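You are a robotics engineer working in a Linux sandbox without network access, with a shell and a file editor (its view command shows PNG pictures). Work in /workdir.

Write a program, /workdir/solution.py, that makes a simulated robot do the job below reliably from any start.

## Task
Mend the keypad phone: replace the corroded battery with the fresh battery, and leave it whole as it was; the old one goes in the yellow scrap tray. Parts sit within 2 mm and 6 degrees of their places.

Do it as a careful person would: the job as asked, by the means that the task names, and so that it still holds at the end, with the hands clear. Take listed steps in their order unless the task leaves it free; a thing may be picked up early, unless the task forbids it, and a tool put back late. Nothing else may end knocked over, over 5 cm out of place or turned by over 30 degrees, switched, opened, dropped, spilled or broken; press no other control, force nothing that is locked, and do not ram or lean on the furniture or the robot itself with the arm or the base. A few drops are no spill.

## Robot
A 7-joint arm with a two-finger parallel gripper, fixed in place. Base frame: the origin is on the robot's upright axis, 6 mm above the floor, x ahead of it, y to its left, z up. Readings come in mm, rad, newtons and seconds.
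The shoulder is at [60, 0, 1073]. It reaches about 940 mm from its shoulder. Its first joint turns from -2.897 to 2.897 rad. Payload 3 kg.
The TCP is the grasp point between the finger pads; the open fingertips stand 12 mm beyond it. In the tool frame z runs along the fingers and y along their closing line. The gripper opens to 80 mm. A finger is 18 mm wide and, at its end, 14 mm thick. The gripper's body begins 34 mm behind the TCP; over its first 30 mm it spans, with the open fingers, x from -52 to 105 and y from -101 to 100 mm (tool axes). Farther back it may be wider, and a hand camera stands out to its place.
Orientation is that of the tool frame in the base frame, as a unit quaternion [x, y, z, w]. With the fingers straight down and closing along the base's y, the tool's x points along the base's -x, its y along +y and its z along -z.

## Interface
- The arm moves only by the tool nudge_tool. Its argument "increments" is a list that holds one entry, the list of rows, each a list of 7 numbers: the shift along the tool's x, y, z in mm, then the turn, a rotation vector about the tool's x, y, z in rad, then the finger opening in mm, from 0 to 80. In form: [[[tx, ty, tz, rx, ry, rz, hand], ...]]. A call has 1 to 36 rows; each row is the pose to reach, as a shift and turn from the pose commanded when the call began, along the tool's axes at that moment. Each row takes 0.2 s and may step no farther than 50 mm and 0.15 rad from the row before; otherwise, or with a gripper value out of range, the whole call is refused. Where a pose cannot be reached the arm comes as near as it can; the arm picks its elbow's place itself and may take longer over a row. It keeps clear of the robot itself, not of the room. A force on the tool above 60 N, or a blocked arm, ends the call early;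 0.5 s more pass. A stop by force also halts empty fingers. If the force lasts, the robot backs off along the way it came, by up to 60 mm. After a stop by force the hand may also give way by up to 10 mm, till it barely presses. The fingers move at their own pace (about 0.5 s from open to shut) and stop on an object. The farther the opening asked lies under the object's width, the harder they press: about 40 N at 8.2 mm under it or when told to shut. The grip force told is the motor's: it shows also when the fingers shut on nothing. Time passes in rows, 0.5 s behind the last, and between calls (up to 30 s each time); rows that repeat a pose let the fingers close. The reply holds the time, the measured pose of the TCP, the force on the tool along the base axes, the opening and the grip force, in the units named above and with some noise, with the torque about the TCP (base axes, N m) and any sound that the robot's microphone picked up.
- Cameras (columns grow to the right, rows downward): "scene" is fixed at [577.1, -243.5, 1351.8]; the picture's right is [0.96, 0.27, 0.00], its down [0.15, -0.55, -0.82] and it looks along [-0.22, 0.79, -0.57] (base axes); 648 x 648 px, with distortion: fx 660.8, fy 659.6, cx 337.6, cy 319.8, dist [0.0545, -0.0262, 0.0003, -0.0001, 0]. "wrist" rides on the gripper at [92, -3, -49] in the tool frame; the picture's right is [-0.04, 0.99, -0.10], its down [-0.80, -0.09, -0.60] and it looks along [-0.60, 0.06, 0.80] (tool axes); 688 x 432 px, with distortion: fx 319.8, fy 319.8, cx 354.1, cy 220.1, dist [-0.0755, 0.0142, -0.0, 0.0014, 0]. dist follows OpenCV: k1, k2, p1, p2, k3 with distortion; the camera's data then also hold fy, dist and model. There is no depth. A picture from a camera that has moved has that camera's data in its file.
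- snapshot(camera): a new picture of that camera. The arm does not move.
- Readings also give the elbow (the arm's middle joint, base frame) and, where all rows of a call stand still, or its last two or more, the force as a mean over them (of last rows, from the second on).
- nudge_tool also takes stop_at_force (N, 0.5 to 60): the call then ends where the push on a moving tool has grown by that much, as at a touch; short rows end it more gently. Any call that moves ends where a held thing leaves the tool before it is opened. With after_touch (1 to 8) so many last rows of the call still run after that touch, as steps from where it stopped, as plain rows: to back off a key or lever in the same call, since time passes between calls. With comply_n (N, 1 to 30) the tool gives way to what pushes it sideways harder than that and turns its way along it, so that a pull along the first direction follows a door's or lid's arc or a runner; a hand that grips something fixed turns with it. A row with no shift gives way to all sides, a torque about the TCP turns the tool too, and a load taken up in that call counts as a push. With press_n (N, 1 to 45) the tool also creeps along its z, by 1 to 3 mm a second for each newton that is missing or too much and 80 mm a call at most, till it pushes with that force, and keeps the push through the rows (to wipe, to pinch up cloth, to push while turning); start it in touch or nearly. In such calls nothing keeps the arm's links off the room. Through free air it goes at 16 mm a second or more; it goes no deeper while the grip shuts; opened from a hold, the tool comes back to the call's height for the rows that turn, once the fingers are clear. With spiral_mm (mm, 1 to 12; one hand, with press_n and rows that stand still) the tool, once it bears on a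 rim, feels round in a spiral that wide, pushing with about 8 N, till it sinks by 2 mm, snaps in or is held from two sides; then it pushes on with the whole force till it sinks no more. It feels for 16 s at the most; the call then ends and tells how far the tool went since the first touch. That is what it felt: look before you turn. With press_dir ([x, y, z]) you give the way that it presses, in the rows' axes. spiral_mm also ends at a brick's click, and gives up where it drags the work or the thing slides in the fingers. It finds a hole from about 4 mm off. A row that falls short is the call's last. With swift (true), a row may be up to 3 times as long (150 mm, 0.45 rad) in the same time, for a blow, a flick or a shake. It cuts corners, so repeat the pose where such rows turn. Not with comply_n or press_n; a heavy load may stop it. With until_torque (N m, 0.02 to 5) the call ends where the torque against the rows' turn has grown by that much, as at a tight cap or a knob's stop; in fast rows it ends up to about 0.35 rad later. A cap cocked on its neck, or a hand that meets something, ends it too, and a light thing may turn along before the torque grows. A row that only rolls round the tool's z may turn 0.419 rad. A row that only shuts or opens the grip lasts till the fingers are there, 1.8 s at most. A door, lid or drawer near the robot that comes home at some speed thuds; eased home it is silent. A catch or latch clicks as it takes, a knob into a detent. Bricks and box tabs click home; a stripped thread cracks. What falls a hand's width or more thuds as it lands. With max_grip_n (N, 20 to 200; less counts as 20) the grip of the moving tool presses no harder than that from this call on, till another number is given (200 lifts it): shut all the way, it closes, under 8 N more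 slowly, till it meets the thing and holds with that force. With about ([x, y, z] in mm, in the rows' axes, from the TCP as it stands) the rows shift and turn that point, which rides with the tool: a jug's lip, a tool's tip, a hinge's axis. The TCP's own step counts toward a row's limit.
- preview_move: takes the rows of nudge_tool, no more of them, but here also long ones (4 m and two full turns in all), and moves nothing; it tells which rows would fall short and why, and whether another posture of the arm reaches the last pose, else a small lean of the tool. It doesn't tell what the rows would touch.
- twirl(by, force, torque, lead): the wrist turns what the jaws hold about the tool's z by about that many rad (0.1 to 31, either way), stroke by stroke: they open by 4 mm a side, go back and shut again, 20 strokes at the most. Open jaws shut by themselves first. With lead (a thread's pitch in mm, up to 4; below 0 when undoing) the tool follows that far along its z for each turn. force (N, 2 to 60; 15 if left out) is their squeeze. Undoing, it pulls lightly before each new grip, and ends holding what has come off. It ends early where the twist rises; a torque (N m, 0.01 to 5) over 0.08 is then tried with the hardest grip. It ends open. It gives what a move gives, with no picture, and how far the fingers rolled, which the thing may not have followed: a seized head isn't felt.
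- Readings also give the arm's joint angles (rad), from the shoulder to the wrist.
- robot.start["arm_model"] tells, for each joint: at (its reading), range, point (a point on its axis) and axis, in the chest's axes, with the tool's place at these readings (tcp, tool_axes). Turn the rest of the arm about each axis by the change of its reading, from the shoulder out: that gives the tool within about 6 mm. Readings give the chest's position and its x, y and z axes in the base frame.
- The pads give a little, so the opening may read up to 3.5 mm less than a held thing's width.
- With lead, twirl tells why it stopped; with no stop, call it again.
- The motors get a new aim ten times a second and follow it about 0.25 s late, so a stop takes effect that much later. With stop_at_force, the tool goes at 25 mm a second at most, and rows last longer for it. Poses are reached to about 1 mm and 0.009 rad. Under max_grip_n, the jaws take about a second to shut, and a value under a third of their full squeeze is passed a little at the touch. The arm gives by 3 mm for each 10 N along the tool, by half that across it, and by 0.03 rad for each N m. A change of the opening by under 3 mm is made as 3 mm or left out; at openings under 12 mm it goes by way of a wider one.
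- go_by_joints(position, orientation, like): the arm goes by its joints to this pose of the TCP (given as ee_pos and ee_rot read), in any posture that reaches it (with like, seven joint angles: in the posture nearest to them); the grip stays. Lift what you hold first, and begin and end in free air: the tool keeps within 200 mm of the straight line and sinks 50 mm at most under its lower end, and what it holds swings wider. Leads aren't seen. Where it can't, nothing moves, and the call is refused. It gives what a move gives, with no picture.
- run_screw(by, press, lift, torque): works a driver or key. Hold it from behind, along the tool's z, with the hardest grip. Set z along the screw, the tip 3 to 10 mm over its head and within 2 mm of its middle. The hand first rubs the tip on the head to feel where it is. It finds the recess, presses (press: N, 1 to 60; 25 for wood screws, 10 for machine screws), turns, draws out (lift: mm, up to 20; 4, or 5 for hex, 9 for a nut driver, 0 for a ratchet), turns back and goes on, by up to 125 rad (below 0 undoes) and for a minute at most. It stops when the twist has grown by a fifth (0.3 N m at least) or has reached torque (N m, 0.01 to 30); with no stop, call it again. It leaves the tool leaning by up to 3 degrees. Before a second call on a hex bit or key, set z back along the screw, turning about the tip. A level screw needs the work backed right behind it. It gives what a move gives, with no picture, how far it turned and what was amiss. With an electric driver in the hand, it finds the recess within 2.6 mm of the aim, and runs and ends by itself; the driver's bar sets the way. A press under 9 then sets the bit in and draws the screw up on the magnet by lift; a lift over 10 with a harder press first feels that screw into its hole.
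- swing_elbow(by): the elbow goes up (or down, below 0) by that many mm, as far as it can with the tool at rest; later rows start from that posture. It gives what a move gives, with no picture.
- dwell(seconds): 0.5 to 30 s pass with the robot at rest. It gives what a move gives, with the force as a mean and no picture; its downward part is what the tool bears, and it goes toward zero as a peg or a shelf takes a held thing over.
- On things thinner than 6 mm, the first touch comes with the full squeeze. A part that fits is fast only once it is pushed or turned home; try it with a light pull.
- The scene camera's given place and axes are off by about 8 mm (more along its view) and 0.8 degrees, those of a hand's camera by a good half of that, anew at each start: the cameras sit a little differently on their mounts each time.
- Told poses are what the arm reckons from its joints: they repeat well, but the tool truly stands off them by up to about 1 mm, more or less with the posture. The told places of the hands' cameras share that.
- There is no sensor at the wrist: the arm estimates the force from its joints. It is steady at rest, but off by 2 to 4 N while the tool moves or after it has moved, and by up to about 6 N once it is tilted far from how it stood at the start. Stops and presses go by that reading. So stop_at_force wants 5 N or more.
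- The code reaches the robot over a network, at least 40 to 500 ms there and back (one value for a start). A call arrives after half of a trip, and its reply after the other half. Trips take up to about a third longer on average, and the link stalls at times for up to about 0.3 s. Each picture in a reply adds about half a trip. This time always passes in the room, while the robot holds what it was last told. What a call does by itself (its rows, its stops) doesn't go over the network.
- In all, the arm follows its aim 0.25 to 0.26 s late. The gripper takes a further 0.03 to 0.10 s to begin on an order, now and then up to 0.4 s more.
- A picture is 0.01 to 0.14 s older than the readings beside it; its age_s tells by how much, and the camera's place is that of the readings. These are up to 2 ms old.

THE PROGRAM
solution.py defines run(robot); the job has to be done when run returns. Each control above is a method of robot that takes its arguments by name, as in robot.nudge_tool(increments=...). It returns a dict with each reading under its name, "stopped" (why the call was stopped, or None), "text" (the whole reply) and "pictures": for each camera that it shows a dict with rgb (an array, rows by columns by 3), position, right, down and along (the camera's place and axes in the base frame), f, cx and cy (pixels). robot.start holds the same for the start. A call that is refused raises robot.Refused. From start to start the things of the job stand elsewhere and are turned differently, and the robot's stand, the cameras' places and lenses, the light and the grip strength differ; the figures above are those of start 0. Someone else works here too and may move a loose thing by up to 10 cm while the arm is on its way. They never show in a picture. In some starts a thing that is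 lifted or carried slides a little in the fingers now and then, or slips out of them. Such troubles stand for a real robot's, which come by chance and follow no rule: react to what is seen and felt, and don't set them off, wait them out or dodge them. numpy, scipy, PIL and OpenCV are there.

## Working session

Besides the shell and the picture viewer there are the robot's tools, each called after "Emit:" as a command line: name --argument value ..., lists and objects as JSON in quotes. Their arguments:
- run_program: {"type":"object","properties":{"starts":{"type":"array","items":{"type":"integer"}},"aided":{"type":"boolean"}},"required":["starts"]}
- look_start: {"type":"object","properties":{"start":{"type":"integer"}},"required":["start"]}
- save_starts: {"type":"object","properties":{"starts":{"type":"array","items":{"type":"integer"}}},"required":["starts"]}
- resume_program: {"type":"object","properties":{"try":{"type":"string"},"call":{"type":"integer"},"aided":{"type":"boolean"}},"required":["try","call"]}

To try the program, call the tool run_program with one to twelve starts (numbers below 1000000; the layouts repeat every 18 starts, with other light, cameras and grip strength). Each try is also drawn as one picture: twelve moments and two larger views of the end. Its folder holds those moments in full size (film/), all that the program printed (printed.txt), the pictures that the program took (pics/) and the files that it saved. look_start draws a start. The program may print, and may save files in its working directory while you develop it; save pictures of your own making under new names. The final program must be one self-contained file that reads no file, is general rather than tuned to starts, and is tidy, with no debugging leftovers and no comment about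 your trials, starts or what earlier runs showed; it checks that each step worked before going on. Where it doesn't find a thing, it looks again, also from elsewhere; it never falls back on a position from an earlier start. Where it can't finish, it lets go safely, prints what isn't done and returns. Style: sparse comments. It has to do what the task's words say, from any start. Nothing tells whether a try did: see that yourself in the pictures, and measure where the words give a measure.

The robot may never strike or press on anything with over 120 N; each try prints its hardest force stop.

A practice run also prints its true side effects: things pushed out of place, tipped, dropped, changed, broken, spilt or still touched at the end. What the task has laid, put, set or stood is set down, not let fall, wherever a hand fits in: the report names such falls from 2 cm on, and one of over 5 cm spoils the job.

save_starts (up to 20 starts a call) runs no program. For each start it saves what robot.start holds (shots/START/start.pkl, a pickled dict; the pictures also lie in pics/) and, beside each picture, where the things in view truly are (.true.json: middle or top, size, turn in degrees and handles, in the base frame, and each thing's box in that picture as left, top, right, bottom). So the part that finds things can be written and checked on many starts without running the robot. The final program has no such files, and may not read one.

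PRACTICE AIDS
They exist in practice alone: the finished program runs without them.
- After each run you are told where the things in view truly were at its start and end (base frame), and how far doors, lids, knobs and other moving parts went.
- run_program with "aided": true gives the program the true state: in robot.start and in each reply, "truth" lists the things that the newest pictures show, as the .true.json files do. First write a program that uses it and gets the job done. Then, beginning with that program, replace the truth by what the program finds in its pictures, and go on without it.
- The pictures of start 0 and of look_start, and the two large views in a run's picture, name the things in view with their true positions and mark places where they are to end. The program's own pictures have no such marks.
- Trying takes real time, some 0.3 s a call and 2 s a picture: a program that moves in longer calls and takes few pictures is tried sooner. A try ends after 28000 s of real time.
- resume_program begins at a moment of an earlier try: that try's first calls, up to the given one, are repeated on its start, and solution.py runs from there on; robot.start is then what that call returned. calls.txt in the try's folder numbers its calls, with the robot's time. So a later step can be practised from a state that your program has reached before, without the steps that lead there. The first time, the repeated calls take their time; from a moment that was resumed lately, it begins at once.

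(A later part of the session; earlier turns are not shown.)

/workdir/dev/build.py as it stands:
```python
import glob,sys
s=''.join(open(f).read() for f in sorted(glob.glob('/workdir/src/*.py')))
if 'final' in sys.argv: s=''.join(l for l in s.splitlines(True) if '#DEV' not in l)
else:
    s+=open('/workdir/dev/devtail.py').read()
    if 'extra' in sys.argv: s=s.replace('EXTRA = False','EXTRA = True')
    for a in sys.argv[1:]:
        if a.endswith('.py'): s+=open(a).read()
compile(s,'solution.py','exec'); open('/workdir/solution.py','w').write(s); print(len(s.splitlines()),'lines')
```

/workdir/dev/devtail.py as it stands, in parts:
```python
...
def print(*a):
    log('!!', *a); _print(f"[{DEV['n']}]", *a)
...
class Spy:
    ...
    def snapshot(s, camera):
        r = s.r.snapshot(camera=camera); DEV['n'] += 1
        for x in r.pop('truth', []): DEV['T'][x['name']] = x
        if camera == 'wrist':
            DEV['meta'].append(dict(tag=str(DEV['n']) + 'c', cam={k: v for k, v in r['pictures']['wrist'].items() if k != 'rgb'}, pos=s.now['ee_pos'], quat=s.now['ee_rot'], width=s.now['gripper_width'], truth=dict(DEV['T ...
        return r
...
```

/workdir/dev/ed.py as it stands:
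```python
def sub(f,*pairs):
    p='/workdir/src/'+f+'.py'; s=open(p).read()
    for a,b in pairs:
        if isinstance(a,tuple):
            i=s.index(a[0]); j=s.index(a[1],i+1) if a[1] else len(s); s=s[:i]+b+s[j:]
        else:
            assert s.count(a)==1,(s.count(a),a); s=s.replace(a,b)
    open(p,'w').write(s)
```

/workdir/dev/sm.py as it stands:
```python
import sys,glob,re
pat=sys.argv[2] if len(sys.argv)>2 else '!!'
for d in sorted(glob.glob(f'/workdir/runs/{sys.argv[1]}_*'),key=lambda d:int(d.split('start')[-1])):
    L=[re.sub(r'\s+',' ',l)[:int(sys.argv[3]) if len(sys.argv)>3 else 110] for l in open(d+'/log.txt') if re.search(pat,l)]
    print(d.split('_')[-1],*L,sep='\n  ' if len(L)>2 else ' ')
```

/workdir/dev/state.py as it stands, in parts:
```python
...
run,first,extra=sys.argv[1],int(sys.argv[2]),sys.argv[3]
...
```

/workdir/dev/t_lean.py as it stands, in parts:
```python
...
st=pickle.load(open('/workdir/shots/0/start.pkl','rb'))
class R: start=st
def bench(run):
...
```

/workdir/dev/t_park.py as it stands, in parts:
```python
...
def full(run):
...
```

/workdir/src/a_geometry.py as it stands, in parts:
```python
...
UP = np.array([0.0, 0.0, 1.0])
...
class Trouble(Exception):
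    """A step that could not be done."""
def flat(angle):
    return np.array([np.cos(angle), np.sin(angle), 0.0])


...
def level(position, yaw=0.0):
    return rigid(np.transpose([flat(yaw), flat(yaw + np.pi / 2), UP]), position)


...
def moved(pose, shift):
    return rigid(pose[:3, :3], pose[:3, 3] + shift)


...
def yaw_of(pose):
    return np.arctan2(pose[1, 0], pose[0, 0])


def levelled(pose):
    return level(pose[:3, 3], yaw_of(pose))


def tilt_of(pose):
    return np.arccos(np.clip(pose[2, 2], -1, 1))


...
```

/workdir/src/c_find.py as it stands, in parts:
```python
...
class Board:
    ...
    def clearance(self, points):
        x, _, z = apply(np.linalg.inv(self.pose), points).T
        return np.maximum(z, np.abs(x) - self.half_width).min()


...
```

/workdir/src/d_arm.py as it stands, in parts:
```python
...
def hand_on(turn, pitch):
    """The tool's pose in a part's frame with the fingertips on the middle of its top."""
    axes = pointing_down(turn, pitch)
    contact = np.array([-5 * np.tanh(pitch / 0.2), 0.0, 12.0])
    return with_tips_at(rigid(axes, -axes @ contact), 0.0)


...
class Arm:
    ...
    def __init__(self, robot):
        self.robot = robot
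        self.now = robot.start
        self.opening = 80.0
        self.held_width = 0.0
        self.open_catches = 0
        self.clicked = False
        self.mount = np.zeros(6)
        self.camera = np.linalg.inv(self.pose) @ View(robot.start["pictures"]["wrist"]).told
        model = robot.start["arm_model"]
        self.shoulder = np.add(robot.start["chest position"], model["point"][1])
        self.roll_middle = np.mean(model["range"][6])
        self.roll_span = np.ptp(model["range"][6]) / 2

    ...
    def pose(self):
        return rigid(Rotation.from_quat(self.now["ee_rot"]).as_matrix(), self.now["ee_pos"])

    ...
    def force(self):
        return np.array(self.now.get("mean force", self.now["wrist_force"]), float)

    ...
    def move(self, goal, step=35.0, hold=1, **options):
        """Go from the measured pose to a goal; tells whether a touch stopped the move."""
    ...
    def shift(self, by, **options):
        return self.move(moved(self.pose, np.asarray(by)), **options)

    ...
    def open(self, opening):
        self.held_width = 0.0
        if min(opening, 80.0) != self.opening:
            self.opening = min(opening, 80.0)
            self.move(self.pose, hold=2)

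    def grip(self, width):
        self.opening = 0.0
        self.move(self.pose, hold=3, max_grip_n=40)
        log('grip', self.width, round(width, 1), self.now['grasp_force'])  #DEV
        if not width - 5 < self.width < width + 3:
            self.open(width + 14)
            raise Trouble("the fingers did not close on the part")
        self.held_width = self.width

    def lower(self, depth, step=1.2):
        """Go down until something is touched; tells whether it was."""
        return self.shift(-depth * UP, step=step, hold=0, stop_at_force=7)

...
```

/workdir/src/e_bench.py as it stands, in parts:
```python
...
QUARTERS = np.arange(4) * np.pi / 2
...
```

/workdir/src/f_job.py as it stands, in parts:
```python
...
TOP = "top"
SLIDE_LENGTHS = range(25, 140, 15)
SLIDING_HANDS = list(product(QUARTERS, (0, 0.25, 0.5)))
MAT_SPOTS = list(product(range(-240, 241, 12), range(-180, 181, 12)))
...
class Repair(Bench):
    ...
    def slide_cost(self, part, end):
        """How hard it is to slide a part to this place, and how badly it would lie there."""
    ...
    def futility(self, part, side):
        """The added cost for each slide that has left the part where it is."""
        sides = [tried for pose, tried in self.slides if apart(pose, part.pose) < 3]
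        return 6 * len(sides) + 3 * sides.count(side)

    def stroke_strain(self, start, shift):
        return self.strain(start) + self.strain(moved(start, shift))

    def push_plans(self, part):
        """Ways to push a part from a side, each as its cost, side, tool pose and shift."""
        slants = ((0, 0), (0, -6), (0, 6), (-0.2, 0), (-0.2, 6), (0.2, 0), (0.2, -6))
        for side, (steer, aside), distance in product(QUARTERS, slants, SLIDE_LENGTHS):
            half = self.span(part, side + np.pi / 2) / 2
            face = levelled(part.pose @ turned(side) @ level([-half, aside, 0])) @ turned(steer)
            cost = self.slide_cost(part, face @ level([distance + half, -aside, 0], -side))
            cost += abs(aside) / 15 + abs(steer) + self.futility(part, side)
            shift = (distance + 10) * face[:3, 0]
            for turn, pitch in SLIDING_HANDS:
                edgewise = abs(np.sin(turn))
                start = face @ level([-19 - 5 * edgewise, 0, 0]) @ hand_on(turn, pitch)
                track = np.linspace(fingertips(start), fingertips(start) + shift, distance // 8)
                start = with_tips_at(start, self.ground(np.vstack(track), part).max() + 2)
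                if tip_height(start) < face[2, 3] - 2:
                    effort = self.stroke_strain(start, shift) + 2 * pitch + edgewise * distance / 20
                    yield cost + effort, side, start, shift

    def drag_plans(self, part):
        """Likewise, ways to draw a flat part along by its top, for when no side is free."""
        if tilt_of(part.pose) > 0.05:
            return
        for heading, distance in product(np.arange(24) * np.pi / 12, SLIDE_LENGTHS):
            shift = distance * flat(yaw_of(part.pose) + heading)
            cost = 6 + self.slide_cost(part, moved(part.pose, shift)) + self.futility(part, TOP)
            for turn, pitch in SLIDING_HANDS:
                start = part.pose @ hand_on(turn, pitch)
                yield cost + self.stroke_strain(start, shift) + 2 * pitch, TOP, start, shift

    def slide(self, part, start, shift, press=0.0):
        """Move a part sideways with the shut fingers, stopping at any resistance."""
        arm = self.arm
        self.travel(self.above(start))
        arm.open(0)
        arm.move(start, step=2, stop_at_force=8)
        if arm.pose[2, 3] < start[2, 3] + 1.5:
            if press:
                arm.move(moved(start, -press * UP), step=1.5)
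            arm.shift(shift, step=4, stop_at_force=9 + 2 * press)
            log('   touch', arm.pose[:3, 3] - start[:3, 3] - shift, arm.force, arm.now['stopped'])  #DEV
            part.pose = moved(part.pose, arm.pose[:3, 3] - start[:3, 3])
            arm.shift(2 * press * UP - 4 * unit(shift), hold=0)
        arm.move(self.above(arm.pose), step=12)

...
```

```bash
cd /workdir/runs/057_start159264; python3 - <<'E'
import glob,cv2,numpy as np
fs=sorted(glob.glob('pics/*wrist.png'))
print([f[5:8] for f in fs][:45])
fs=[fs[i] for i in (25,26,27,28,29,30,31,32,33)]
ims=[cv2.resize(cv2.imread(f),None,fx=.66,fy=.66) for f in fs]
for f,i in zip(fs,ims): cv2.putText(i,f,(3,12),0,.45,(0,255,255))
cv2.imwrite('/workdir/pics/m.png',np.vstack([np.hstack(ims[k:k+3]) for k in (0,3,6)]))
E
```

```text
['000', '003', '006', '008', '011', '013', '016', '018', '021', '023', '026', '041', '053', '056', '058', '060', '063', '065', '080', '084', '095', '097', '100', '102', '105', '107', '109', '112', '124', '137', '140', '142', '145', '148', '150', '154', '156', '158', '162', '164', '166', '170', '172', '174', '178']
```

View /workdir/pics/m.png

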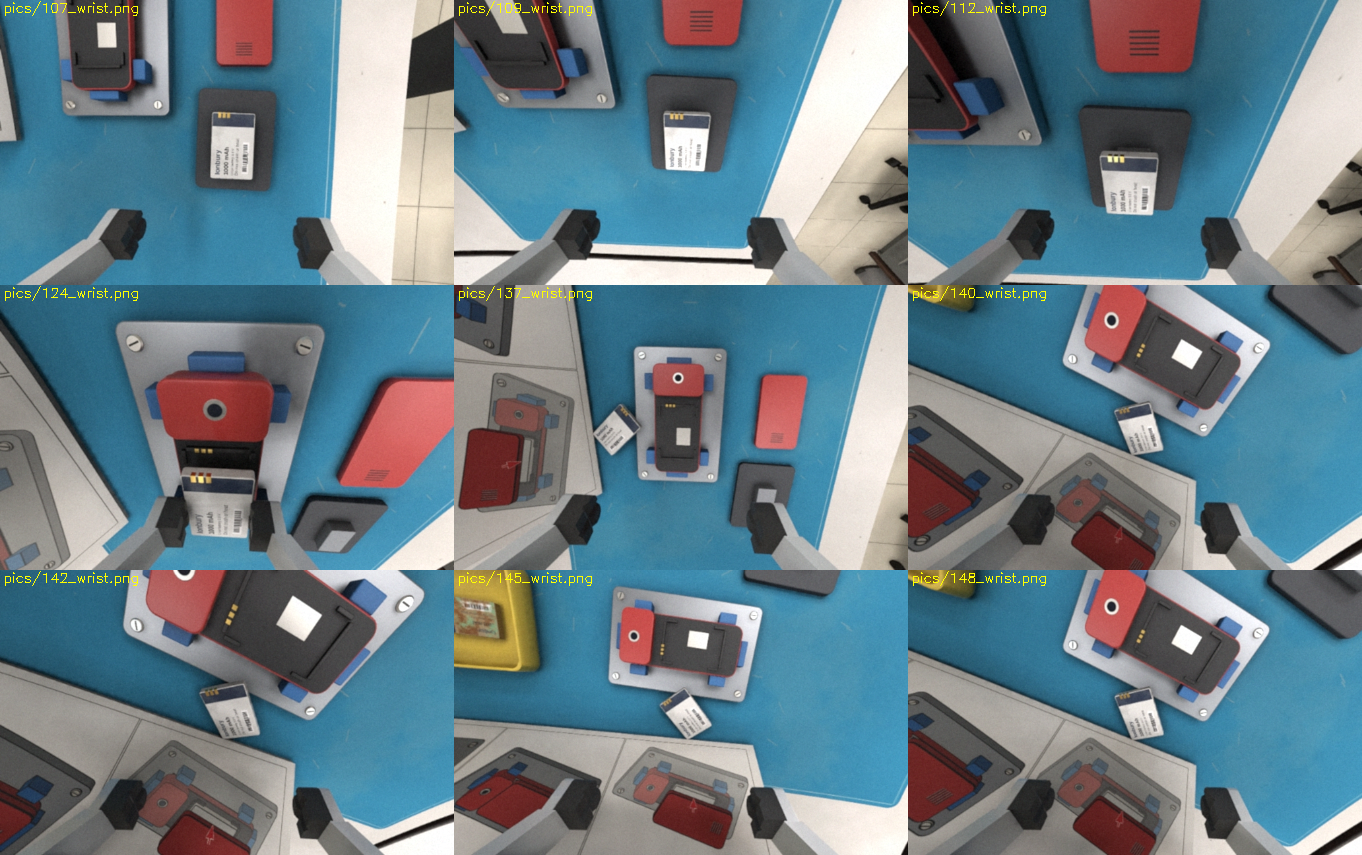

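```bash
cd /workdir/dev; cp -r ../src src_054; cp ../solution.py final_054.py; python3 build.py; sed -n 123,138p ../runs/057_start159264/calls.txt | tr '\n' ';'
```

```text
1715 lines
123 175.6 s nudge_tool;124 175.8 s snapshot;125 180.2 s nudge_tool;126 182.3 s nudge_tool;127 182.5 s snapshot;128 186.8 s nudge_tool;129 187.0 s snapshot;130 188.6 s nudge_tool;131 188.8 s snapshot;132 193.2 s nudge_tool;133 195.3 s nudge_tool;134 195.5 s snapshot;135 199.7 s nudge_tool;136 199.9 s snapshot;137 201.5 s nudge_tool;138 201.7 s snapshot;
```

Emit:
run_program --starts '[159264]' --aided true

```text
start 159264: the program ran to its end; ended at 237 s after 174 calls; force stops 0; side effects: none; picture: runs/058_start159264/film.png
truly, at the start (base frame, mm): fresh battery middle [299.0, 505.0, 753.0], turned -53.0 degrees; red keypad phone middle [436.0, 491.0, 758.0], turned -52.0 degrees; battery cover middle [427.0, 502.0, 762.0], turned -52.0 degrees; scrap top [570.0, 325.0, 738.0], turned -47.0 degrees; eye cup middle [557.0, 110.0, 744.0], turned -101.0 degrees; yellow scrap tray middle [570.0, 325.0, 747.0], turned -47.0 degrees; optical head middle [724.0, 149.0, 805.0], turned -93.0 degrees
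truly, at the end (base frame, mm): red keypad phone middle [436.0, 491.0, 758.0], turned -52.0 degrees; battery cover middle [427.0, 502.0, 762.0], turned -52.0 degrees; corroded battery middle [569.0, 327.0, 741.0], turned -50.0 degrees; scrap top [570.0, 325.0, 738.0], turned -47.0 degrees; battery rest middle [300.0, 500.0, 742.0], turned -54.0 degrees; leaflet middle [662.0, 529.0, 867.0], turned -48.0 degrees; yellow scrap tray middle [570.0, 325.0, 747.0], turned -47.0 degrees; eye cup middle [557.0, 110.0, 744.0], turned -101.0 degrees
[174] The phone is mended.
calls 174 pics 46 cpu 13
```

```bash
cd /workdir/runs; grep -E '^\[(12[2-9]|13[0-7])\]' 058_start159264/moves.txt | cut -c1-230; grep -E 'board|located fresh|grasp fresh|in hand' 058_start159264/log.txt | head -9 | cut -c1-200
```

```text
[123] t168.9 n6 [33.7, -0.16, 2.992, -0.003, -0.504, 0.0, 80.0] {} -> [354.7, 427.9, 810.8] F [-0.59, 0.36, 0.21] w 80.0 g 0.0  
[125] t170.8 n3 [10.489, 5.071, 21.427, 0.004, 0.0, -0.004, 80.0] {} -> [356.9, 416.2, 789.4] F [-0.39, -1.04, 0.42] w 80.0 g 0.0  
[127] t172.6 n3 [-0.0, 0.0, 0.0, -0.0, 0.0, -0.0, 54.823] {} -> [356.9, 416.2, 789.4] F [1.41, 0.58, 1.36] w 54.9 g 0.2  
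[128] t177.7 n22 [0.145, -0.074, 40.562, -0.006, 0.005, 0.005, 54.823] {'stop_at_force': 8} -> [357.2, 416.8, 748.1] F [-0.8, 0.4, -0.2] w 54.9 g 0.0  
[129] t178.8 n2 [0.216, 0.278, -0.738, 0.001, -0.003, 0.0, 54.823] {} -> [357.3, 416.7, 749.1] F [0.8, 1.8, -0.7] w 54.9 g 0.0  
[130] t179.9 n2 [0.072, 0.293, 0.261, 0.001, -0.003, 0.0, 54.823] {} -> [357.3, 416.7, 749.0] F [0.8, 1.8, -0.7] w 54.9 g 0.1  
[131] t181.0 n2 [0.073, 0.293, 0.161, 0.001, -0.003, 0.0, 54.823] {} -> [356.9, 416.1, 748.9] F [0.2, -0.2, 0.7] w 54.9 g 0.2  
[132] t182.1 n2 [-0.148, -0.393, 0.062, -0.001, 0.007, 0.0, 54.823] {} -> [356.8, 416.3, 748.9] F [1.7, 0.0, -0.5] w 54.9 g 0.0  
[133] t183.8 n4 [0.0, 0.0, 0.0, 0.0, -0.0, 0.0, 0.0] {'max_grip_n': 40} -> [356.9, 416.3, 748.9] F [1.53, -0.1, -0.58] w 45.0 g 39.8  
[134] t185.7 n6 [0.04, -0.203, -36.496, 0.002, -0.001, 0.0, 0.0] {} -> [357.3, 416.4, 784.9] F [1.5, -0.7, -0.2] w 45.0 g 40.3  
[135] t187.8 n7 [-23.905, -107.299, -0.742, -0.0, -0.0, 0.001, 0.0] {} -> [427.1, 501.2, 785.4] F [0.59, 0.7, 0.39] w 45.0 g 39.8  
[137] t189.3 n2 [-0.662, -0.349, -0.001, 0.001, 0.008, 0.004, 0.0] {} -> [426.7, 502.4, 785.6] F [-0.2, 0.7, 0.5] w 45.0 g 39.6  
[9/p3] board 124 173 [604.34 512.6  815.51] [-0.64 -0.58  0.5 ] 446.23
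[19/p8] board 476 692 [595.21 503.91 791.47] [-0.64 -0.58  0.5 ] 445.83
[83/p25] located fresh battery [298.3 504.3 755.5 -53.2   0. ] ('truth', [-0.7, -0.7, 0.5], -53.0, 0) 
[83/p25] grasp fresh battery [180.   0.] 0.0 235.08 32.19
[91/p27]    in hand [ 0.12 -0.34  0.17 -0.06 -0.01  0.07] 0.95
[100/p28]    in hand [ 0.07 -0.03  0.05 -0.02 -0.03  0.01] 1.0
[118/p31] located fresh battery [429.  499.1 764.1 -51.3   0. ] ('truth', [-1.0, 0.1, 0.1], -51.0, 0) 
[136/p36]    in hand [-0.06 -0.3  -1.69 -0.03  0.44  0.11] 0.9
[143/p37]    in hand [-0.03 -0.    0.01 -0.02 -0.04  0.01] 0.87
```

```bash
cd /workdir/runs/057_start159264; grep -n snapshot calls.txt | awk '{print $1}' | cut -d: -f1 | head -32 | tr '\n' ' '; echo; sed -n 88,112p calls.txt | sed 's/nudge_tool/n/' | tr '\n' ';'
```

```text
1 3 5 7 9 11 13 15 17 19 21 33 43 45 47 49 51 53 65 68 77 79 81 83 85 87 89 91 101 113 115 117 
88 123.8 s n;89 124.0 s snapshot;90 126.1 s n;91 126.3 s snapshot;92 128.0 s n;93 131.5 s n;94 132.6 s n;95 133.7 s n;96 134.8 s n;97 135.9 s n;98 137.6 s n;99 139.1 s n;100 141.4 s n;101 141.6 s snapshot;102 142.8 s n;103 143.9 s n;104 145.0 s n;105 146.1 s n;106 147.6 s n;107 148.7 s n;108 149.8 s n;109 151.1 s n;110 152.2 s n;111 153.5 s n;112 155.2 s n;
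```

```bash
cd /workdir; cat > solution.py <<'E'
def run(robot):
    print(robot.start["text"][:900])
    robot.snapshot(camera="wrist")
    r = robot.dwell(seconds=1)
    print(r["gripper_width"], r["grasp_force"])
    robot.snapshot(camera="wrist")
E
```

```text
(no output)
```

Emit:
resume_program --try "057_start159264" --call 109 --aided true

```text
start 159264: the program ran to its end; ended at 153 s after 3 calls; force stops 0; side effects: none; picture: runs/059_start159264/film.png
truly, at the start (base frame, mm): fresh battery middle [299.0, 505.0, 753.0], turned -53.0 degrees; red keypad phone middle [436.0, 491.0, 758.0], turned -52.0 degrees; battery cover middle [427.0, 502.0, 762.0], turned -52.0 degrees; scrap top [570.0, 325.0, 738.0], turned -47.0 degrees; eye cup middle [557.0, 110.0, 744.0], turned -101.0 degrees; yellow scrap tray middle [570.0, 325.0, 747.0], turned -47.0 degrees; optical head middle [724.0, 149.0, 805.0], turned -93.0 degrees
truly, at the end (base frame, mm): fresh battery middle [481.0, 544.0, 742.0], turned -98.0 degrees; red keypad phone middle [436.0, 491.0, 758.0], turned -52.0 degrees; battery cover middle [358.0, 416.0, 738.0], turned -52.0 degrees; corroded battery middle [568.0, 327.0, 741.0], turned -50.0 degrees; scrap top [570.0, 325.0, 738.0], turned -47.0 degrees; battery rest middle [300.0, 500.0, 742.0], turned -54.0 degrees; leaflet middle [662.0, 529.0, 867.0], turned -48.0 degrees; yellow scrap tray middle [570.0, 325.0, 747.0], turned -47.0 degrees; eye cup middle [557.0, 110.0, 744.0], turned -101.0 degrees
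time: 151.1
ee_pos: [420.9, 512.5, 836.4]
ee_rot: [0.891, -0.435, 0.117, 0.052]
wrist_force: [0.1, -0.8, -0.7]
ft_torque: [0.19, -0.12, 0.14]
gripper_width: 0.0
grasp_force: 30.8
joint angles: [0.613, 0.654, 0.436, 1.815, -0.66, 0.913, -0.792]
elbow: [246.0, 173.0, 1278.0]
joints allow a turn about the tool's z of: [3.84, -2.967]
chest position: [-0.1, 0.0, 1073.1]
chest axes: [[1.0, 0.0001, 0.0001], [-0.0001, 1.0, 0.0], [-0.0001, 0.0, 1.0]]
stopped in row 3: the held thing left the tool; the commanded pose is now the measured one
0.0 30.2
```

```bash
cp /workdir/dev/final_054.py /workdir/solution.py; cd /workdir/runs/059_start159264; python3 - <<'E'
import glob,cv2,numpy as np
fs=sorted(glob.glob('pics/*wrist.png'))[-2:]
cv2.imwrite('/workdir/pics/m.png',np.hstack([cv2.imread(f)[130:,150:550] for f in fs]))
E
```

```text
(no output)
```

View /workdir/pics/m.png

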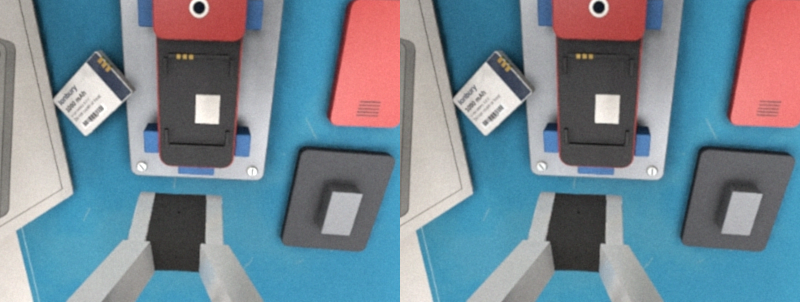

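```bash
cd /workdir; cat > solution.py <<'E'
def run(robot):
    s = robot.start
    print(s["ee_pos"], s["gripper_width"], s["grasp_force"], s["wrist_force"], s["stopped"])
    robot.snapshot(camera="wrist")
    for _ in range(3):
        r = robot.dwell(seconds=1)
        print(r["gripper_width"], r["grasp_force"])
    robot.snapshot(camera="wrist")
E
```

```text
(no output)
```

Emit:
resume_program --try "057_start159264" --call 107 --aided true

```text
start 159264: the program ran to its end; ended at 154 s after 5 calls; force stops 0; side effects: bc new is still touched; picture: runs/060_start159264/film.png
truly, at the start (base frame, mm): fresh battery middle [299.0, 505.0, 753.0], turned -53.0 degrees; red keypad phone middle [436.0, 491.0, 758.0], turned -52.0 degrees; battery cover middle [427.0, 502.0, 762.0], turned -52.0 degrees; scrap top [570.0, 325.0, 738.0], turned -47.0 degrees; eye cup middle [557.0, 110.0, 744.0], turned -101.0 degrees; yellow scrap tray middle [570.0, 325.0, 747.0], turned -47.0 degrees; optical head middle [724.0, 149.0, 805.0], turned -93.0 degrees
truly, at the end (base frame, mm): fresh battery middle [430.0, 500.0, 765.0], turned -52.0 degrees; red keypad phone middle [436.0, 491.0, 758.0], turned -52.0 degrees; battery cover middle [358.0, 416.0, 738.0], turned -52.0 degrees; corroded battery middle [568.0, 327.0, 741.0], turned -50.0 degrees; scrap top [570.0, 325.0, 738.0], turned -47.0 degrees; battery rest middle [300.0, 500.0, 742.0], turned -54.0 degrees; yellow scrap tray middle [570.0, 325.0, 747.0], turned -47.0 degrees; leaflet middle [662.0, 529.0, 867.0], turned -48.0 degrees; eye cup middle [557.0, 110.0, 744.0], turned -101.0 degrees
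[423.7, 496.0, 779.6] 15.8 39.8 [-14.7, -15.8, 13.5] None
15.4 39.7
15.4 39.9
15.2 39.9
```

```bash
cp /workdir/dev/final_054.py /workdir/solution.py; cd /workdir/runs/060_start159264; python3 - <<'E'
import glob,cv2,numpy as np
fs=sorted(glob.glob('pics/*wrist.png'))[-2:]
cv2.imwrite('/workdir/pics/m.png',np.hstack([cv2.imread(f)[130:,150:550] for f in fs]))
E
cd ..; grep -h -A1 'left the tool' 0[2-5]*/moves.txt | grep -v '^--' | sed -E 's/.*-> (\[[^]]*\]) F .* (w [0-9.]+) g [0-9.]+(.{0,12}).*/\2\3/' | tr '\n' '|' | cut -c1-1800
```

```text
w 0.0  stopped in|w 0.0  |w 13.6  stopped in|w 0.0  |w 0.0  stopped in|w 0.0  |w 10.8  stopped in|w 0.0  |w 13.8  stopped in|w 0.0  |w 0.0  stopped in|w 0.0  |w 0.0  stopped in|w 0.0  |w 10.8  stopped in|w 0.0  |w 5.5  stopped in|w 0.0  |w 30.1  stopped in|w 0.0  |w 0.0  stopped in|w 0.0  |w 4.3  stopped in|w 0.0  |w 0.0  stopped in|w 0.0  |w 0.0  stopped in|w 0.0  |w 0.0  stopped in|w 0.0  |w 0.0  stopped in|w 0.0  |w 21.6  stopped in|w 0.0  |w 3.9  stopped in|w 0.0  |w 0.0  stopped in|w 0.0  |w 3.4  stopped in|w 0.0  |w 5.9  stopped in|w 0.0  |w 0.0  stopped in|w 0.0  |w 22.4  stopped in|w 0.0  |w 24.7  stopped in|w 0.0  |w 13.3  stopped in|w 0.0  |w 12.2  stopped in|w 0.0  |w 0.0  stopped in|w 0.0  stopped in|w 23.0  stopped in|w 0.4  |w 22.7  stopped in|w 0.0  |w 29.5  stopped in|w 0.0  |w 0.0  stopped in|w 0.0  |w 0.0  stopped in|w 0.0  |w 0.0  stopped in|w 0.0  |w 1.1  stopped in|w 0.0  |w 5.5  stopped in|w 0.0  |w 9.0  stopped in|w 0.4  |w 7.0  stopped in|w 0.0  |w 0.0  stopped in|w 0.0  |w 0.0  stopped in|w 0.0  |w 0.0  stopped in|w 0.0  |w 10.6  stopped in|w 0.0  |w 23.0  stopped in|w 0.0  |w 32.5  stopped in|w 0.0  |w 12.3  stopped in|w 0.0  |w 24.5  stopped in|w 0.0  |w 25.3  stopped in|w 0.0  |w 0.0  stopped in|w 0.0  |
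```

View /workdir/pics/m.png

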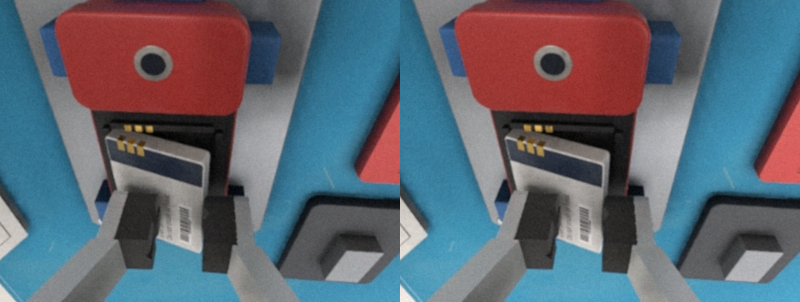

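```bash
cd /workdir/dev; python3 - <<'E'
from ed import sub
sub('d_arm',
('''                self.held_width = 0.0
                raise Trouble("the part slipped''','''                self.let_go()
                raise Trouble("the part slipped'''),
('    def grip(self, width):','''    def let_go(self):
        """Open after a slip; a part that is still pinched on edge is set down first."""
        opening, self.held_width = self.held_width + 11, 0.0
        self.move(self.pose, hold=1)
        if self.width > 2 and self.force[2] < 5:
            self.lower(30)
        self.open(opening)

    def grip(self, width):'''))
sub('f_job',
('SLIDING_HANDS = list(product(QUARTERS, (0, 0.25, 0.5)))','SLIDING_HANDS = list(product(np.arange(8) * np.pi / 4, (0, 0.25, 0.5)))'),
('''                edgewise = abs(np.sin(turn))
                start = face @ level([-19 - 5 * edgewise, 0, 0]) @ hand_on(turn, pitch)
''','''                square, edgewise, _ = np.abs(flat(turn))
                start = face @ level([-10 - 9 * square - 14 * edgewise, 0, 0]) @ hand_on(turn, pitch)
'''),
('''                    effort = self.stroke_strain(start, shift) + 2 * pitch + edgewise * distance / 20
                    yield cost + effort, side, start, shift
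''','''                    unsteady = 2 * pitch + edgewise * (distance / 20 + 6 * square)
                    yield cost + unsteady + self.stroke_strain(start, shift), side, start, shift
'''),
('''        """Likewise, ways to draw a flat part along by its top, for when no side is free."""
        if tilt_of(part.pose) > 0.05:
            return
''','''        """Likewise, ways to draw a part along by its top, for when no side is free."""
'''),
('''            cost = 6 + self.slide_cost(part, moved(part.pose, shift)) + self.futility(part, TOP)
''','''            cost = self.slide_cost(part, moved(part.pose, shift))
            cost += 6 + 20 * tilt_of(part.pose) + self.futility(part, TOP)
'''),
('start = part.pose @ hand_on(turn, pitch)\n                yield','start = levelled(part.pose) @ hand_on(turn, pitch)\n                yield'),
('''        if arm.pose[2, 3] < start[2, 3] + 1.5:
            if press:
                arm.move(moved(start, -press * UP), step=1.5)
''','''        if arm.pose[2, 3] < start[2, 3] + 1.5 + press:
            if press:
                arm.shift(-press * UP, step=1.5)
'''))
E
python3 state.py 058_start159264 2 "r.fresh.pose = level([481, 544, 745], -1.7)" 83
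```

```text
1737 lines
```

Emit:
resume_program --try "057_start159264" --call 109 --aided true

```text
start 159264: the program ran to its end; ended at 553 s after 218 calls; force stops 0; side effects: none; picture: runs/061_start159264/film.png
truly, at the start (base frame, mm): fresh battery middle [299.0, 505.0, 753.0], turned -53.0 degrees; red keypad phone middle [436.0, 491.0, 758.0], turned -52.0 degrees; battery cover middle [427.0, 502.0, 762.0], turned -52.0 degrees; scrap top [570.0, 325.0, 738.0], turned -47.0 degrees; eye cup middle [557.0, 110.0, 744.0], turned -101.0 degrees; yellow scrap tray middle [570.0, 325.0, 747.0], turned -47.0 degrees; optical head middle [724.0, 149.0, 805.0], turned -93.0 degrees
truly, at the end (base frame, mm): fresh battery middle [489.0, 542.0, 737.0], turned -84.0 degrees; red keypad phone middle [436.0, 491.0, 758.0], turned -52.0 degrees; battery cover middle [427.0, 502.0, 762.0], turned -52.0 degrees; corroded battery middle [568.0, 327.0, 741.0], turned -50.0 degrees; scrap top [570.0, 325.0, 738.0], turned -47.0 degrees; battery rest middle [300.0, 500.0, 742.0], turned -54.0 degrees; leaflet middle [663.0, 530.0, 867.0], turned -49.0 degrees; yellow scrap tray middle [570.0, 325.0, 747.0], turned -47.0 degrees; eye cup middle [557.0, 110.0, 744.0], turned -101.0 degrees
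[17] Trouble: the fresh battery lay awkwardly and had to be slid aside.
[27] Trouble: the fresh battery is out of the hand's reach.
[34] Trouble: the fresh battery is out of the hand's reach.
[41] Trouble: the fresh battery is out of the hand's reach.
[52] Trouble: the fresh battery is out of the hand's reach.
[59] Trouble: the fresh battery is out of the hand's reach.
[66] Trouble: the fresh battery is out of the hand's reach.
[73] Trouble: the fresh battery is out of the hand's reach.
[84] Trouble: the fresh battery is out of the hand's reach.
[91] Trouble: the fresh battery is out of the hand's reach.
[98] Trouble: the fresh battery is out of the hand's reach.
[109] Trouble: the fresh battery is out of the hand's reach.
[116] Trouble: the fresh battery is out of the hand's reach.
[123] Trouble: the fresh battery is out of the hand's reach.
[130] Trouble: the fresh battery is out of the hand's reach.
[137] Trouble: the fresh battery is out of the hand's reach.
[144] Trouble: the fresh battery is out of the hand's reach.
[151] Trouble: the fresh battery is out of the hand's reach.
[158] Trouble: the fresh battery is out of the hand's reach.
[165] Trouble: the fresh battery is out of the hand's reach.
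[166] fit_fresh_battery False
[215] close_phone True
[217] stand_back True
calls 217 pics 70 cpu 140
```

```bash
cd /workdir/dev; python3 sm.py 061 'located fresh|slide|touch|grasp fresh' 150 | head -16; python3 state.py 058_start159264 2 "r.arm.opening = 0.0; r.arm.held_width = 32; r.held = r.fresh; r.grip = np.linalg.inv(r.arm.pose) @ r.seat(r.fresh); r.carry_out(lambda: r.arm.move(r.arm.pose) or True)" 83
```

```text
start159264
  [9/p2] located fresh battery [480.9 544.1 745.1 -97. 11.8] ('truth', [-0.1, 0.1, -5.9], -98.0, 11) 
  [9/p2] grasp fresh battery [-90. -15.] inf 35.15 -55.42 
  [9/p2] slide fresh battery 17.6 1.57 [ 7.68 34.15 0. ] [ -5.34 -42.94 14.93 -1.29 -2.35 -0.33] 10.43 
  [15/p2] touch [ 0.01 0.17 -0.12] [-0.6 1.7 -0.6] None 
  [27/p5] located fresh battery [488.8 541.3 740. -83.8 0. ] ('truth', [-0.2, -0.7, 1.0], -84.0, 0) 
  [27/p5] grasp fresh battery [-90. -15.] inf 65.38 -62.3 
  [34/p8] located fresh battery [488.9 541.4 739.8 -83.7 0. ] ('truth', [-0.1, -0.6, 0.8], -84.0, 0) 
  [34/p8] grasp fresh battery [-90. -15.] inf 65.15 -62.57 
  [41/p11] located fresh battery [489. 541.4 740. -83.7 0. ] ('truth', [0.0, -0.6, 1.0], -84.0, 0) 
  [41/p11] grasp fresh battery [-90. -15.] inf 65.12 -62.56 
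  [52/p14] located fresh battery [488.9 541.3 740.1 -83.7 0. ] ('truth', [-0.1, -0.7, 1.1], -84.0, 0) 
  [52/p14] grasp fresh battery [-90. -15.] inf 65.33 -62.32 
  [59/p17] located fresh battery [488.9 541.4 739.6 -83.6 0. ] ('truth', [-0.1, -0.6, 0.6], -84.0, 0) 
  [59/p17] grasp fresh battery [-90. -15.] inf 65.11 -62.68 
  [66/p20] located fresh battery [488.9 541.3 739.8 -83.6 0. ] ('truth', [-0.1, -0.7, 0.8], -84.0, 0) 
1737 lines
```

Emit:
resume_program --try "057_start159264" --call 107 --aided true

```text
start 159264: the program ran to its end; ended at 286 s after 105 calls; force stops 0; side effects: none; picture: runs/062_start159264/film.png
truly, at the start (base frame, mm): fresh battery middle [299.0, 505.0, 753.0], turned -53.0 degrees; red keypad phone middle [436.0, 491.0, 758.0], turned -52.0 degrees; battery cover middle [427.0, 502.0, 762.0], turned -52.0 degrees; scrap top [570.0, 325.0, 738.0], turned -47.0 degrees; eye cup middle [557.0, 110.0, 744.0], turned -101.0 degrees; yellow scrap tray middle [570.0, 325.0, 747.0], turned -47.0 degrees; optical head middle [724.0, 149.0, 805.0], turned -93.0 degrees
truly, at the end (base frame, mm): red keypad phone middle [436.0, 491.0, 758.0], turned -52.0 degrees; battery cover middle [427.0, 502.0, 762.0], turned -52.0 degrees; corroded battery middle [568.0, 327.0, 741.0], turned -50.0 degrees; scrap top [570.0, 325.0, 738.0], turned -47.0 degrees; battery rest middle [300.0, 500.0, 742.0], turned -54.0 degrees; leaflet middle [662.0, 529.0, 867.0], turned -48.0 degrees; yellow scrap tray middle [570.0, 325.0, 747.0], turned -47.0 degrees; eye cup middle [557.0, 110.0, 744.0], turned -101.0 degrees
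[51] fit_fresh_battery True
[102] close_phone True
[104] stand_back True
calls 104 pics 19 cpu 8
```

```bash
cd /workdir/dev; head -5 ../runs/062*/moves.txt | cut -c1-200; python3 sm.py 062 'located fresh|slide|touch|grasp fresh|pushed' 150 | head -10; python3 build.py final;  awk 'length>100{print FNR": "length": "$0}' ../solution.py
```

```text
[1] t151.0 n2 [0.0, 0.0, 0.0, -0.0, 0.0, 0.0, 0.0] {} -> [428.7, 499.3, 776.1] F [-1.58, -1.37, -0.72] w 31.4 g 39.8  
[2] t151.9 n1 [-0.108, -0.098, -13.562, -0.0, 0.0, 0.0, 0.0] {} -> [428.5, 498.7, 790.0] F [-0.3, -1.1, 0.0] w 31.4 g 40.3  
[3] t153.6 n5 [-22.001, -5.083, -87.606, -0.007, 0.358, -0.004, 0.0] {} -> [419.2, 518.6, 877.7] F [1.11, 0.06, 0.26] w 31.4 g 40.2  
[4] t155.3 n3 [-0.0, 0.0, 0.0, -0.0, 0.0, -0.0, 80.0] {} -> [419.1, 518.7, 877.7] F [1.19, 0.64, 1.29] w 80.0 g 0.1 thud 
[6] t161.1 n10 [-33.242, -32.606, 46.753, -0.394, 0.138, 0.868, 80.0] {} -> [435.4, 550.3, 822.1] F [0.56, -0.15, 0.91] w 80.0 g 0.0  
start159264
  [9/p2] located fresh battery [ 419. 511.8 766.5 -106.8 4.8] ('truth', [-0.0, -0.2, -2.5], -107.0, 5) 
  [9/p2] grasp fresh battery [180. 0.] 0.0 175.89 34.5 
  [42/p5] pushed [ 0.52 0.14 -0.35 0.08 0.19 0.04] [-0.7 -1.1 5.4] 
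  [51/p8] located fresh battery [428.8 499. 764.2 -51.5 0. ] ('truth', [-0.2, -0.0, 0.2], -52.0, 0) 
  [93/p14] pushed [ 0.37 0.16 0.21 0.1 0.04 -0.02] [ 0.4 -3.4 4.7] 
1649 lines
1281: 101:                 start = face @ level([-10 - 9 * square - 14 * edgewise, 0, 0]) @ hand_on(turn, pitch)
```

```bash
cd /workdir/dev; cat > t_near.py <<'E'
from t_park import *
import lib
M,f,b=full('058_start159264'); b.cover.pose=level([358,416,741],-0.9); p=b.fresh
for pose in (level([488.9,541.4,739.8],np.radians(-83.7)),level([480.9,544.1,742],np.radians(-97))):
    p.pose=pose
    print(sorted((round(float(b.slide_cost(p,moved(pose,d*flat(yaw_of(pose)+h*np.pi/12)))),1),h,d) for h in range(24) for d in SLIDE_LENGTHS)[:4])
    for pitch in (-0.3,-0.2,0,0.25,0.5,0.75):
        print(pitch,[round(b.clearance(pose@hand_on(t*np.pi/4,pitch))) for t in range(8)],[round(b.clearance(level(pose[:3,3],yaw_of(b.board.pose))@hand_on(t,pitch))) for t in QUARTERS[1::2]])
E
python3 t_near.py; cp final_054.py ../solution.py
```

```text
Traceback (most recent call last):
  File "/workdir/dev/t_near.py", line 3, in <module>
    M,f,b=full('058_start159264'); b.cover.pose=level([358,416,741],-0.9); p=b.fresh
          ~~~~^^^^^^^^^^^^^^^^^^^
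  File "/workdir/dev/t_park.py", line 3, in full
    M,f,b=bench(run); V=[view_of(m,f.mount) for m in M[1:9]]
          ~~~~~^^^^^
  File "/workdir/dev/t_lean.py", line 6, in bench
    M,f=calib2(run); b=Repair(R); b.phone.pose,b.scale=f.pose,f.scale
                       ~~~~~~^^^
  File "/workdir/src/f_job.py", line 36, in __init__
    self.faults = (Trouble, robot.Refused, np.linalg.LinAlgError, cv2.error)
                            ^^^^^^^^^^^^^
AttributeError: type object 'R' has no attribute 'Refused'
```

```bash
cd /workdir/dev; sed -i 's/^class R: start=st/class R: start=st; Refused=KeyError/' t_lean.py; python3 t_near.py
```

```text
[(14.0, 2, 25), (14.0, 3, 25), (14.5, 4, 25), (14.8, 1, 25)]
-0.3 [-49, -41, -14, -11, -31, -51, -63, -71] [-11, -69]
-0.2 [-46, -42, -19, 0, -35, -49, -57, -65] [0, -62]
0 [-41, -46, -26, 2, -41, -46, -44, -51] [5, -49]
0.25 [-33, -50, -34, -12, -47, -41, -23, -28] [-9, -26]
0.5 [-24, -55, -47, -42, -56, -43, -5, 0] [-34, 3]
0.75 [-17, -62, -96, -111, -64, -48, -13, -13] [-105, -13]
[(15.0, 5, 25), (15.3, 4, 25), (15.7, 6, 25), (15.7, 13, 25)]
-0.3 [-54, -44, -22, -9, -16, -40, -47, -65] [-9, -64]
-0.2 [-48, -43, -26, 2, -20, -39, -41, -59] [2, -58]
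0 [-35, -40, -33, 8, -27, -40, -33, -46] [9, -45]
0.25 [-18, -39, -40, -5, -34, -43, -24, -23] [-4, -21]
0.5 [-7, -43, -48, -33, -44, -48, -15, 6] [-29, 6]
0.75 [-11, -48, -67, -103, -70, -54, -11, -11] [-100, -11]
```

```bash
cd /workdir/dev; python3 - <<'E'
from ed import sub
sub('f_job',
('''                start = face @ level([-10 - 9 * square - 14 * edgewise, 0, 0]) @ hand_on(turn, pitch)
''','''                run_up = 10 + 9 * square + 14 * edgewise
                start = face @ level([-run_up, 0, 0]) @ hand_on(turn, pitch)
'''),
('''        """Likewise, ways to draw a part along by its top, for when no side is free."""
''','''        """Likewise, ways to draw a flat part along by its top, for when no side is free."""
        if tilt_of(part.pose) > 0.05:
            return
'''),
('''            cost = self.slide_cost(part, moved(part.pose, shift))
            cost += 6 + 20 * tilt_of(part.pose) + self.futility(part, TOP)
''','''            cost = 6 + self.slide_cost(part, moved(part.pose, shift)) + self.futility(part, TOP)
'''),
('''        if arm.pose[2, 3] < start[2, 3] + 1.5 + press:
            if press:
                arm.shift(-press * UP, step=1.5)
''','''        if arm.pose[2, 3] < start[2, 3] + 1.5:
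            if press:
                arm.move(moved(start, -press * UP), step=1.5)
'''))
E
python3 state.py 058_start159264 2 "print(r.arm.width)
    if r.arm.width > 24: return
    r.arm.opening = 0.0; r.arm.held_width = 32; r.held = r.fresh; r.grip = np.linalg.inv(r.arm.pose) @ r.seat(r.fresh); r.carry_out(lambda: r.arm.move(r.arm.pose) or True)" 83
```

```text
1741 lines
```

Emit:
resume_program --try "057_start159264" --call 107 --aided true

```text
start 159264: the program ran to its end; ended at 150 s after 1 calls; force stops 0; side effects: bc new is still touched; picture: runs/063_start159264/film.png
truly, at the start (base frame, mm): fresh battery middle [299.0, 505.0, 753.0], turned -53.0 degrees; red keypad phone middle [436.0, 491.0, 758.0], turned -52.0 degrees; battery cover middle [427.0, 502.0, 762.0], turned -52.0 degrees; scrap top [570.0, 325.0, 738.0], turned -47.0 degrees; eye cup middle [557.0, 110.0, 744.0], turned -101.0 degrees; yellow scrap tray middle [570.0, 325.0, 747.0], turned -47.0 degrees; optical head middle [724.0, 149.0, 805.0], turned -93.0 degrees
truly, at the end (base frame, mm): fresh battery middle [429.0, 499.0, 765.0], turned -52.0 degrees; red keypad phone middle [436.0, 491.0, 758.0], turned -52.0 degrees; battery cover middle [358.0, 416.0, 738.0], turned -52.0 degrees; corroded battery middle [568.0, 327.0, 741.0], turned -50.0 degrees; scrap top [570.0, 325.0, 738.0], turned -47.0 degrees; battery rest middle [300.0, 500.0, 742.0], turned -54.0 degrees; yellow scrap tray middle [570.0, 325.0, 747.0], turned -47.0 degrees; leaflet middle [662.0, 529.0, 867.0], turned -48.0 degrees; eye cup middle [557.0, 110.0, 744.0], turned -101.0 degrees
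[0] 31.4
calls 0 pics 0 cpu 0
```

Emit:
resume_program --try "057_start159264" --call 108 --aided true

```text
start 159264: the program ran to its end; ended at 151 s after 1 calls; force stops 0; side effects: bc new is still touched; picture: runs/064_start159264/film.png
truly, at the start (base frame, mm): fresh battery middle [299.0, 505.0, 753.0], turned -53.0 degrees; red keypad phone middle [436.0, 491.0, 758.0], turned -52.0 degrees; battery cover middle [427.0, 502.0, 762.0], turned -52.0 degrees; scrap top [570.0, 325.0, 738.0], turned -47.0 degrees; eye cup middle [557.0, 110.0, 744.0], turned -101.0 degrees; yellow scrap tray middle [570.0, 325.0, 747.0], turned -47.0 degrees; optical head middle [724.0, 149.0, 805.0], turned -93.0 degrees
truly, at the end (base frame, mm): fresh battery middle [429.0, 499.0, 771.0], turned -52.0 degrees; red keypad phone middle [436.0, 491.0, 758.0], turned -52.0 degrees; battery cover middle [358.0, 416.0, 738.0], turned -52.0 degrees; corroded battery middle [568.0, 327.0, 741.0], turned -50.0 degrees; scrap top [570.0, 325.0, 738.0], turned -47.0 degrees; battery rest middle [300.0, 500.0, 742.0], turned -54.0 degrees; yellow scrap tray middle [570.0, 325.0, 747.0], turned -47.0 degrees; leaflet middle [662.0, 529.0, 867.0], turned -48.0 degrees; eye cup middle [557.0, 110.0, 744.0], turned -101.0 degrees
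[0] 31.4
calls 0 pics 0 cpu 0
```

```bash
cd /workdir/dev; for r in 063 064; do head -6 ../runs/$r*/moves.txt | cut -c1-190; python3 sm.py $r 'located fresh|slide' 150 | head -4 | cut -c1-400; done; python3 build.py final;  awk 'length>100{print FNR": "length": "$0}' ../solution.py
```

```text
start159264

start159264
1651 lines
```

```bash
cd /workdir/dev; python3 state.py 058_start159264 2 "r.arm.opening = 0.0; r.arm.held_width = 40; r.held = r.fresh; r.grip = np.linalg.inv(r.arm.pose) @ r.seat(r.fresh); r.carry_out(lambda: r.arm.move(r.arm.pose) or True)" 83
```

```text
1739 lines
```

Emit:
resume_program --try "057_start159264" --call 108 --aided true

```text
start 159264: the program ran to its end; ended at 288 s after 108 calls; force stops 0; side effects: none; picture: runs/065_start159264/film.png
truly, at the start (base frame, mm): fresh battery middle [299.0, 505.0, 753.0], turned -53.0 degrees; red keypad phone middle [436.0, 491.0, 758.0], turned -52.0 degrees; battery cover middle [427.0, 502.0, 762.0], turned -52.0 degrees; scrap top [570.0, 325.0, 738.0], turned -47.0 degrees; eye cup middle [557.0, 110.0, 744.0], turned -101.0 degrees; yellow scrap tray middle [570.0, 325.0, 747.0], turned -47.0 degrees; optical head middle [724.0, 149.0, 805.0], turned -93.0 degrees
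truly, at the end (base frame, mm): red keypad phone middle [436.0, 491.0, 758.0], turned -52.0 degrees; battery cover middle [427.0, 502.0, 762.0], turned -52.0 degrees; corroded battery middle [568.0, 327.0, 741.0], turned -50.0 degrees; scrap top [570.0, 325.0, 738.0], turned -47.0 degrees; battery rest middle [300.0, 500.0, 742.0], turned -54.0 degrees; leaflet middle [662.0, 529.0, 867.0], turned -48.0 degrees; yellow scrap tray middle [570.0, 325.0, 747.0], turned -47.0 degrees; eye cup middle [557.0, 110.0, 744.0], turned -101.0 degrees
[4] Trouble: the part slipped out of the fingers.
[54] fit_fresh_battery True
[105] close_phone True
[107] stand_back True
calls 107 pics 20 cpu 5
```

```bash
cd /workdir/dev; head -5 ../runs/065*/moves.txt | cut -c1-170; python3 build.py final; md5sum ../solution.py
```

```text
[1] t152.1 n2 [0.0, 0.0, 0.0, -0.0, 0.0, 0.0, 0.0] {} -> [428.5, 499.2, 781.8] F [0.8, -1.79, -2.02] w 31.4 g 40.3  
[2] t153.2 n2 [0.0, 0.0, 0.0, -0.0, 0.0, 0.0, 0.0] {} -> [428.5, 499.2, 781.8] F [0.79, -1.8, -2.05] w 31.4 g 39.5  
[3] t156.3 n26 [0.239, 0.217, 29.998, -0.0, -0.0, 0.0, 0.0] {'stop_at_force': 7} -> [429.4, 499.3, 772.2] F [0.0, 1.0, 0.9] w 31.4 g 39.7  stopped in row 12: the force on
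[4] t157.8 n3 [0.0, 0.0, 0.0, -0.0, 0.0, 0.0, 51.0] {} -> [429.3, 499.3, 772.2] F [0.26, 1.3, 0.05] w 51.5 g 0.1  
[5] t159.2 n3 [-0.107, -0.098, -13.462, -0.0, 0.0, 0.0, 51.0] {} -> [429.5, 498.9, 785.9] F [0.0, 1.0, -0.5] w 51.5 g 0.2  
1651 lines
5ca64901457aa30c9b9ec422a94eecd1  ../solution.py
```

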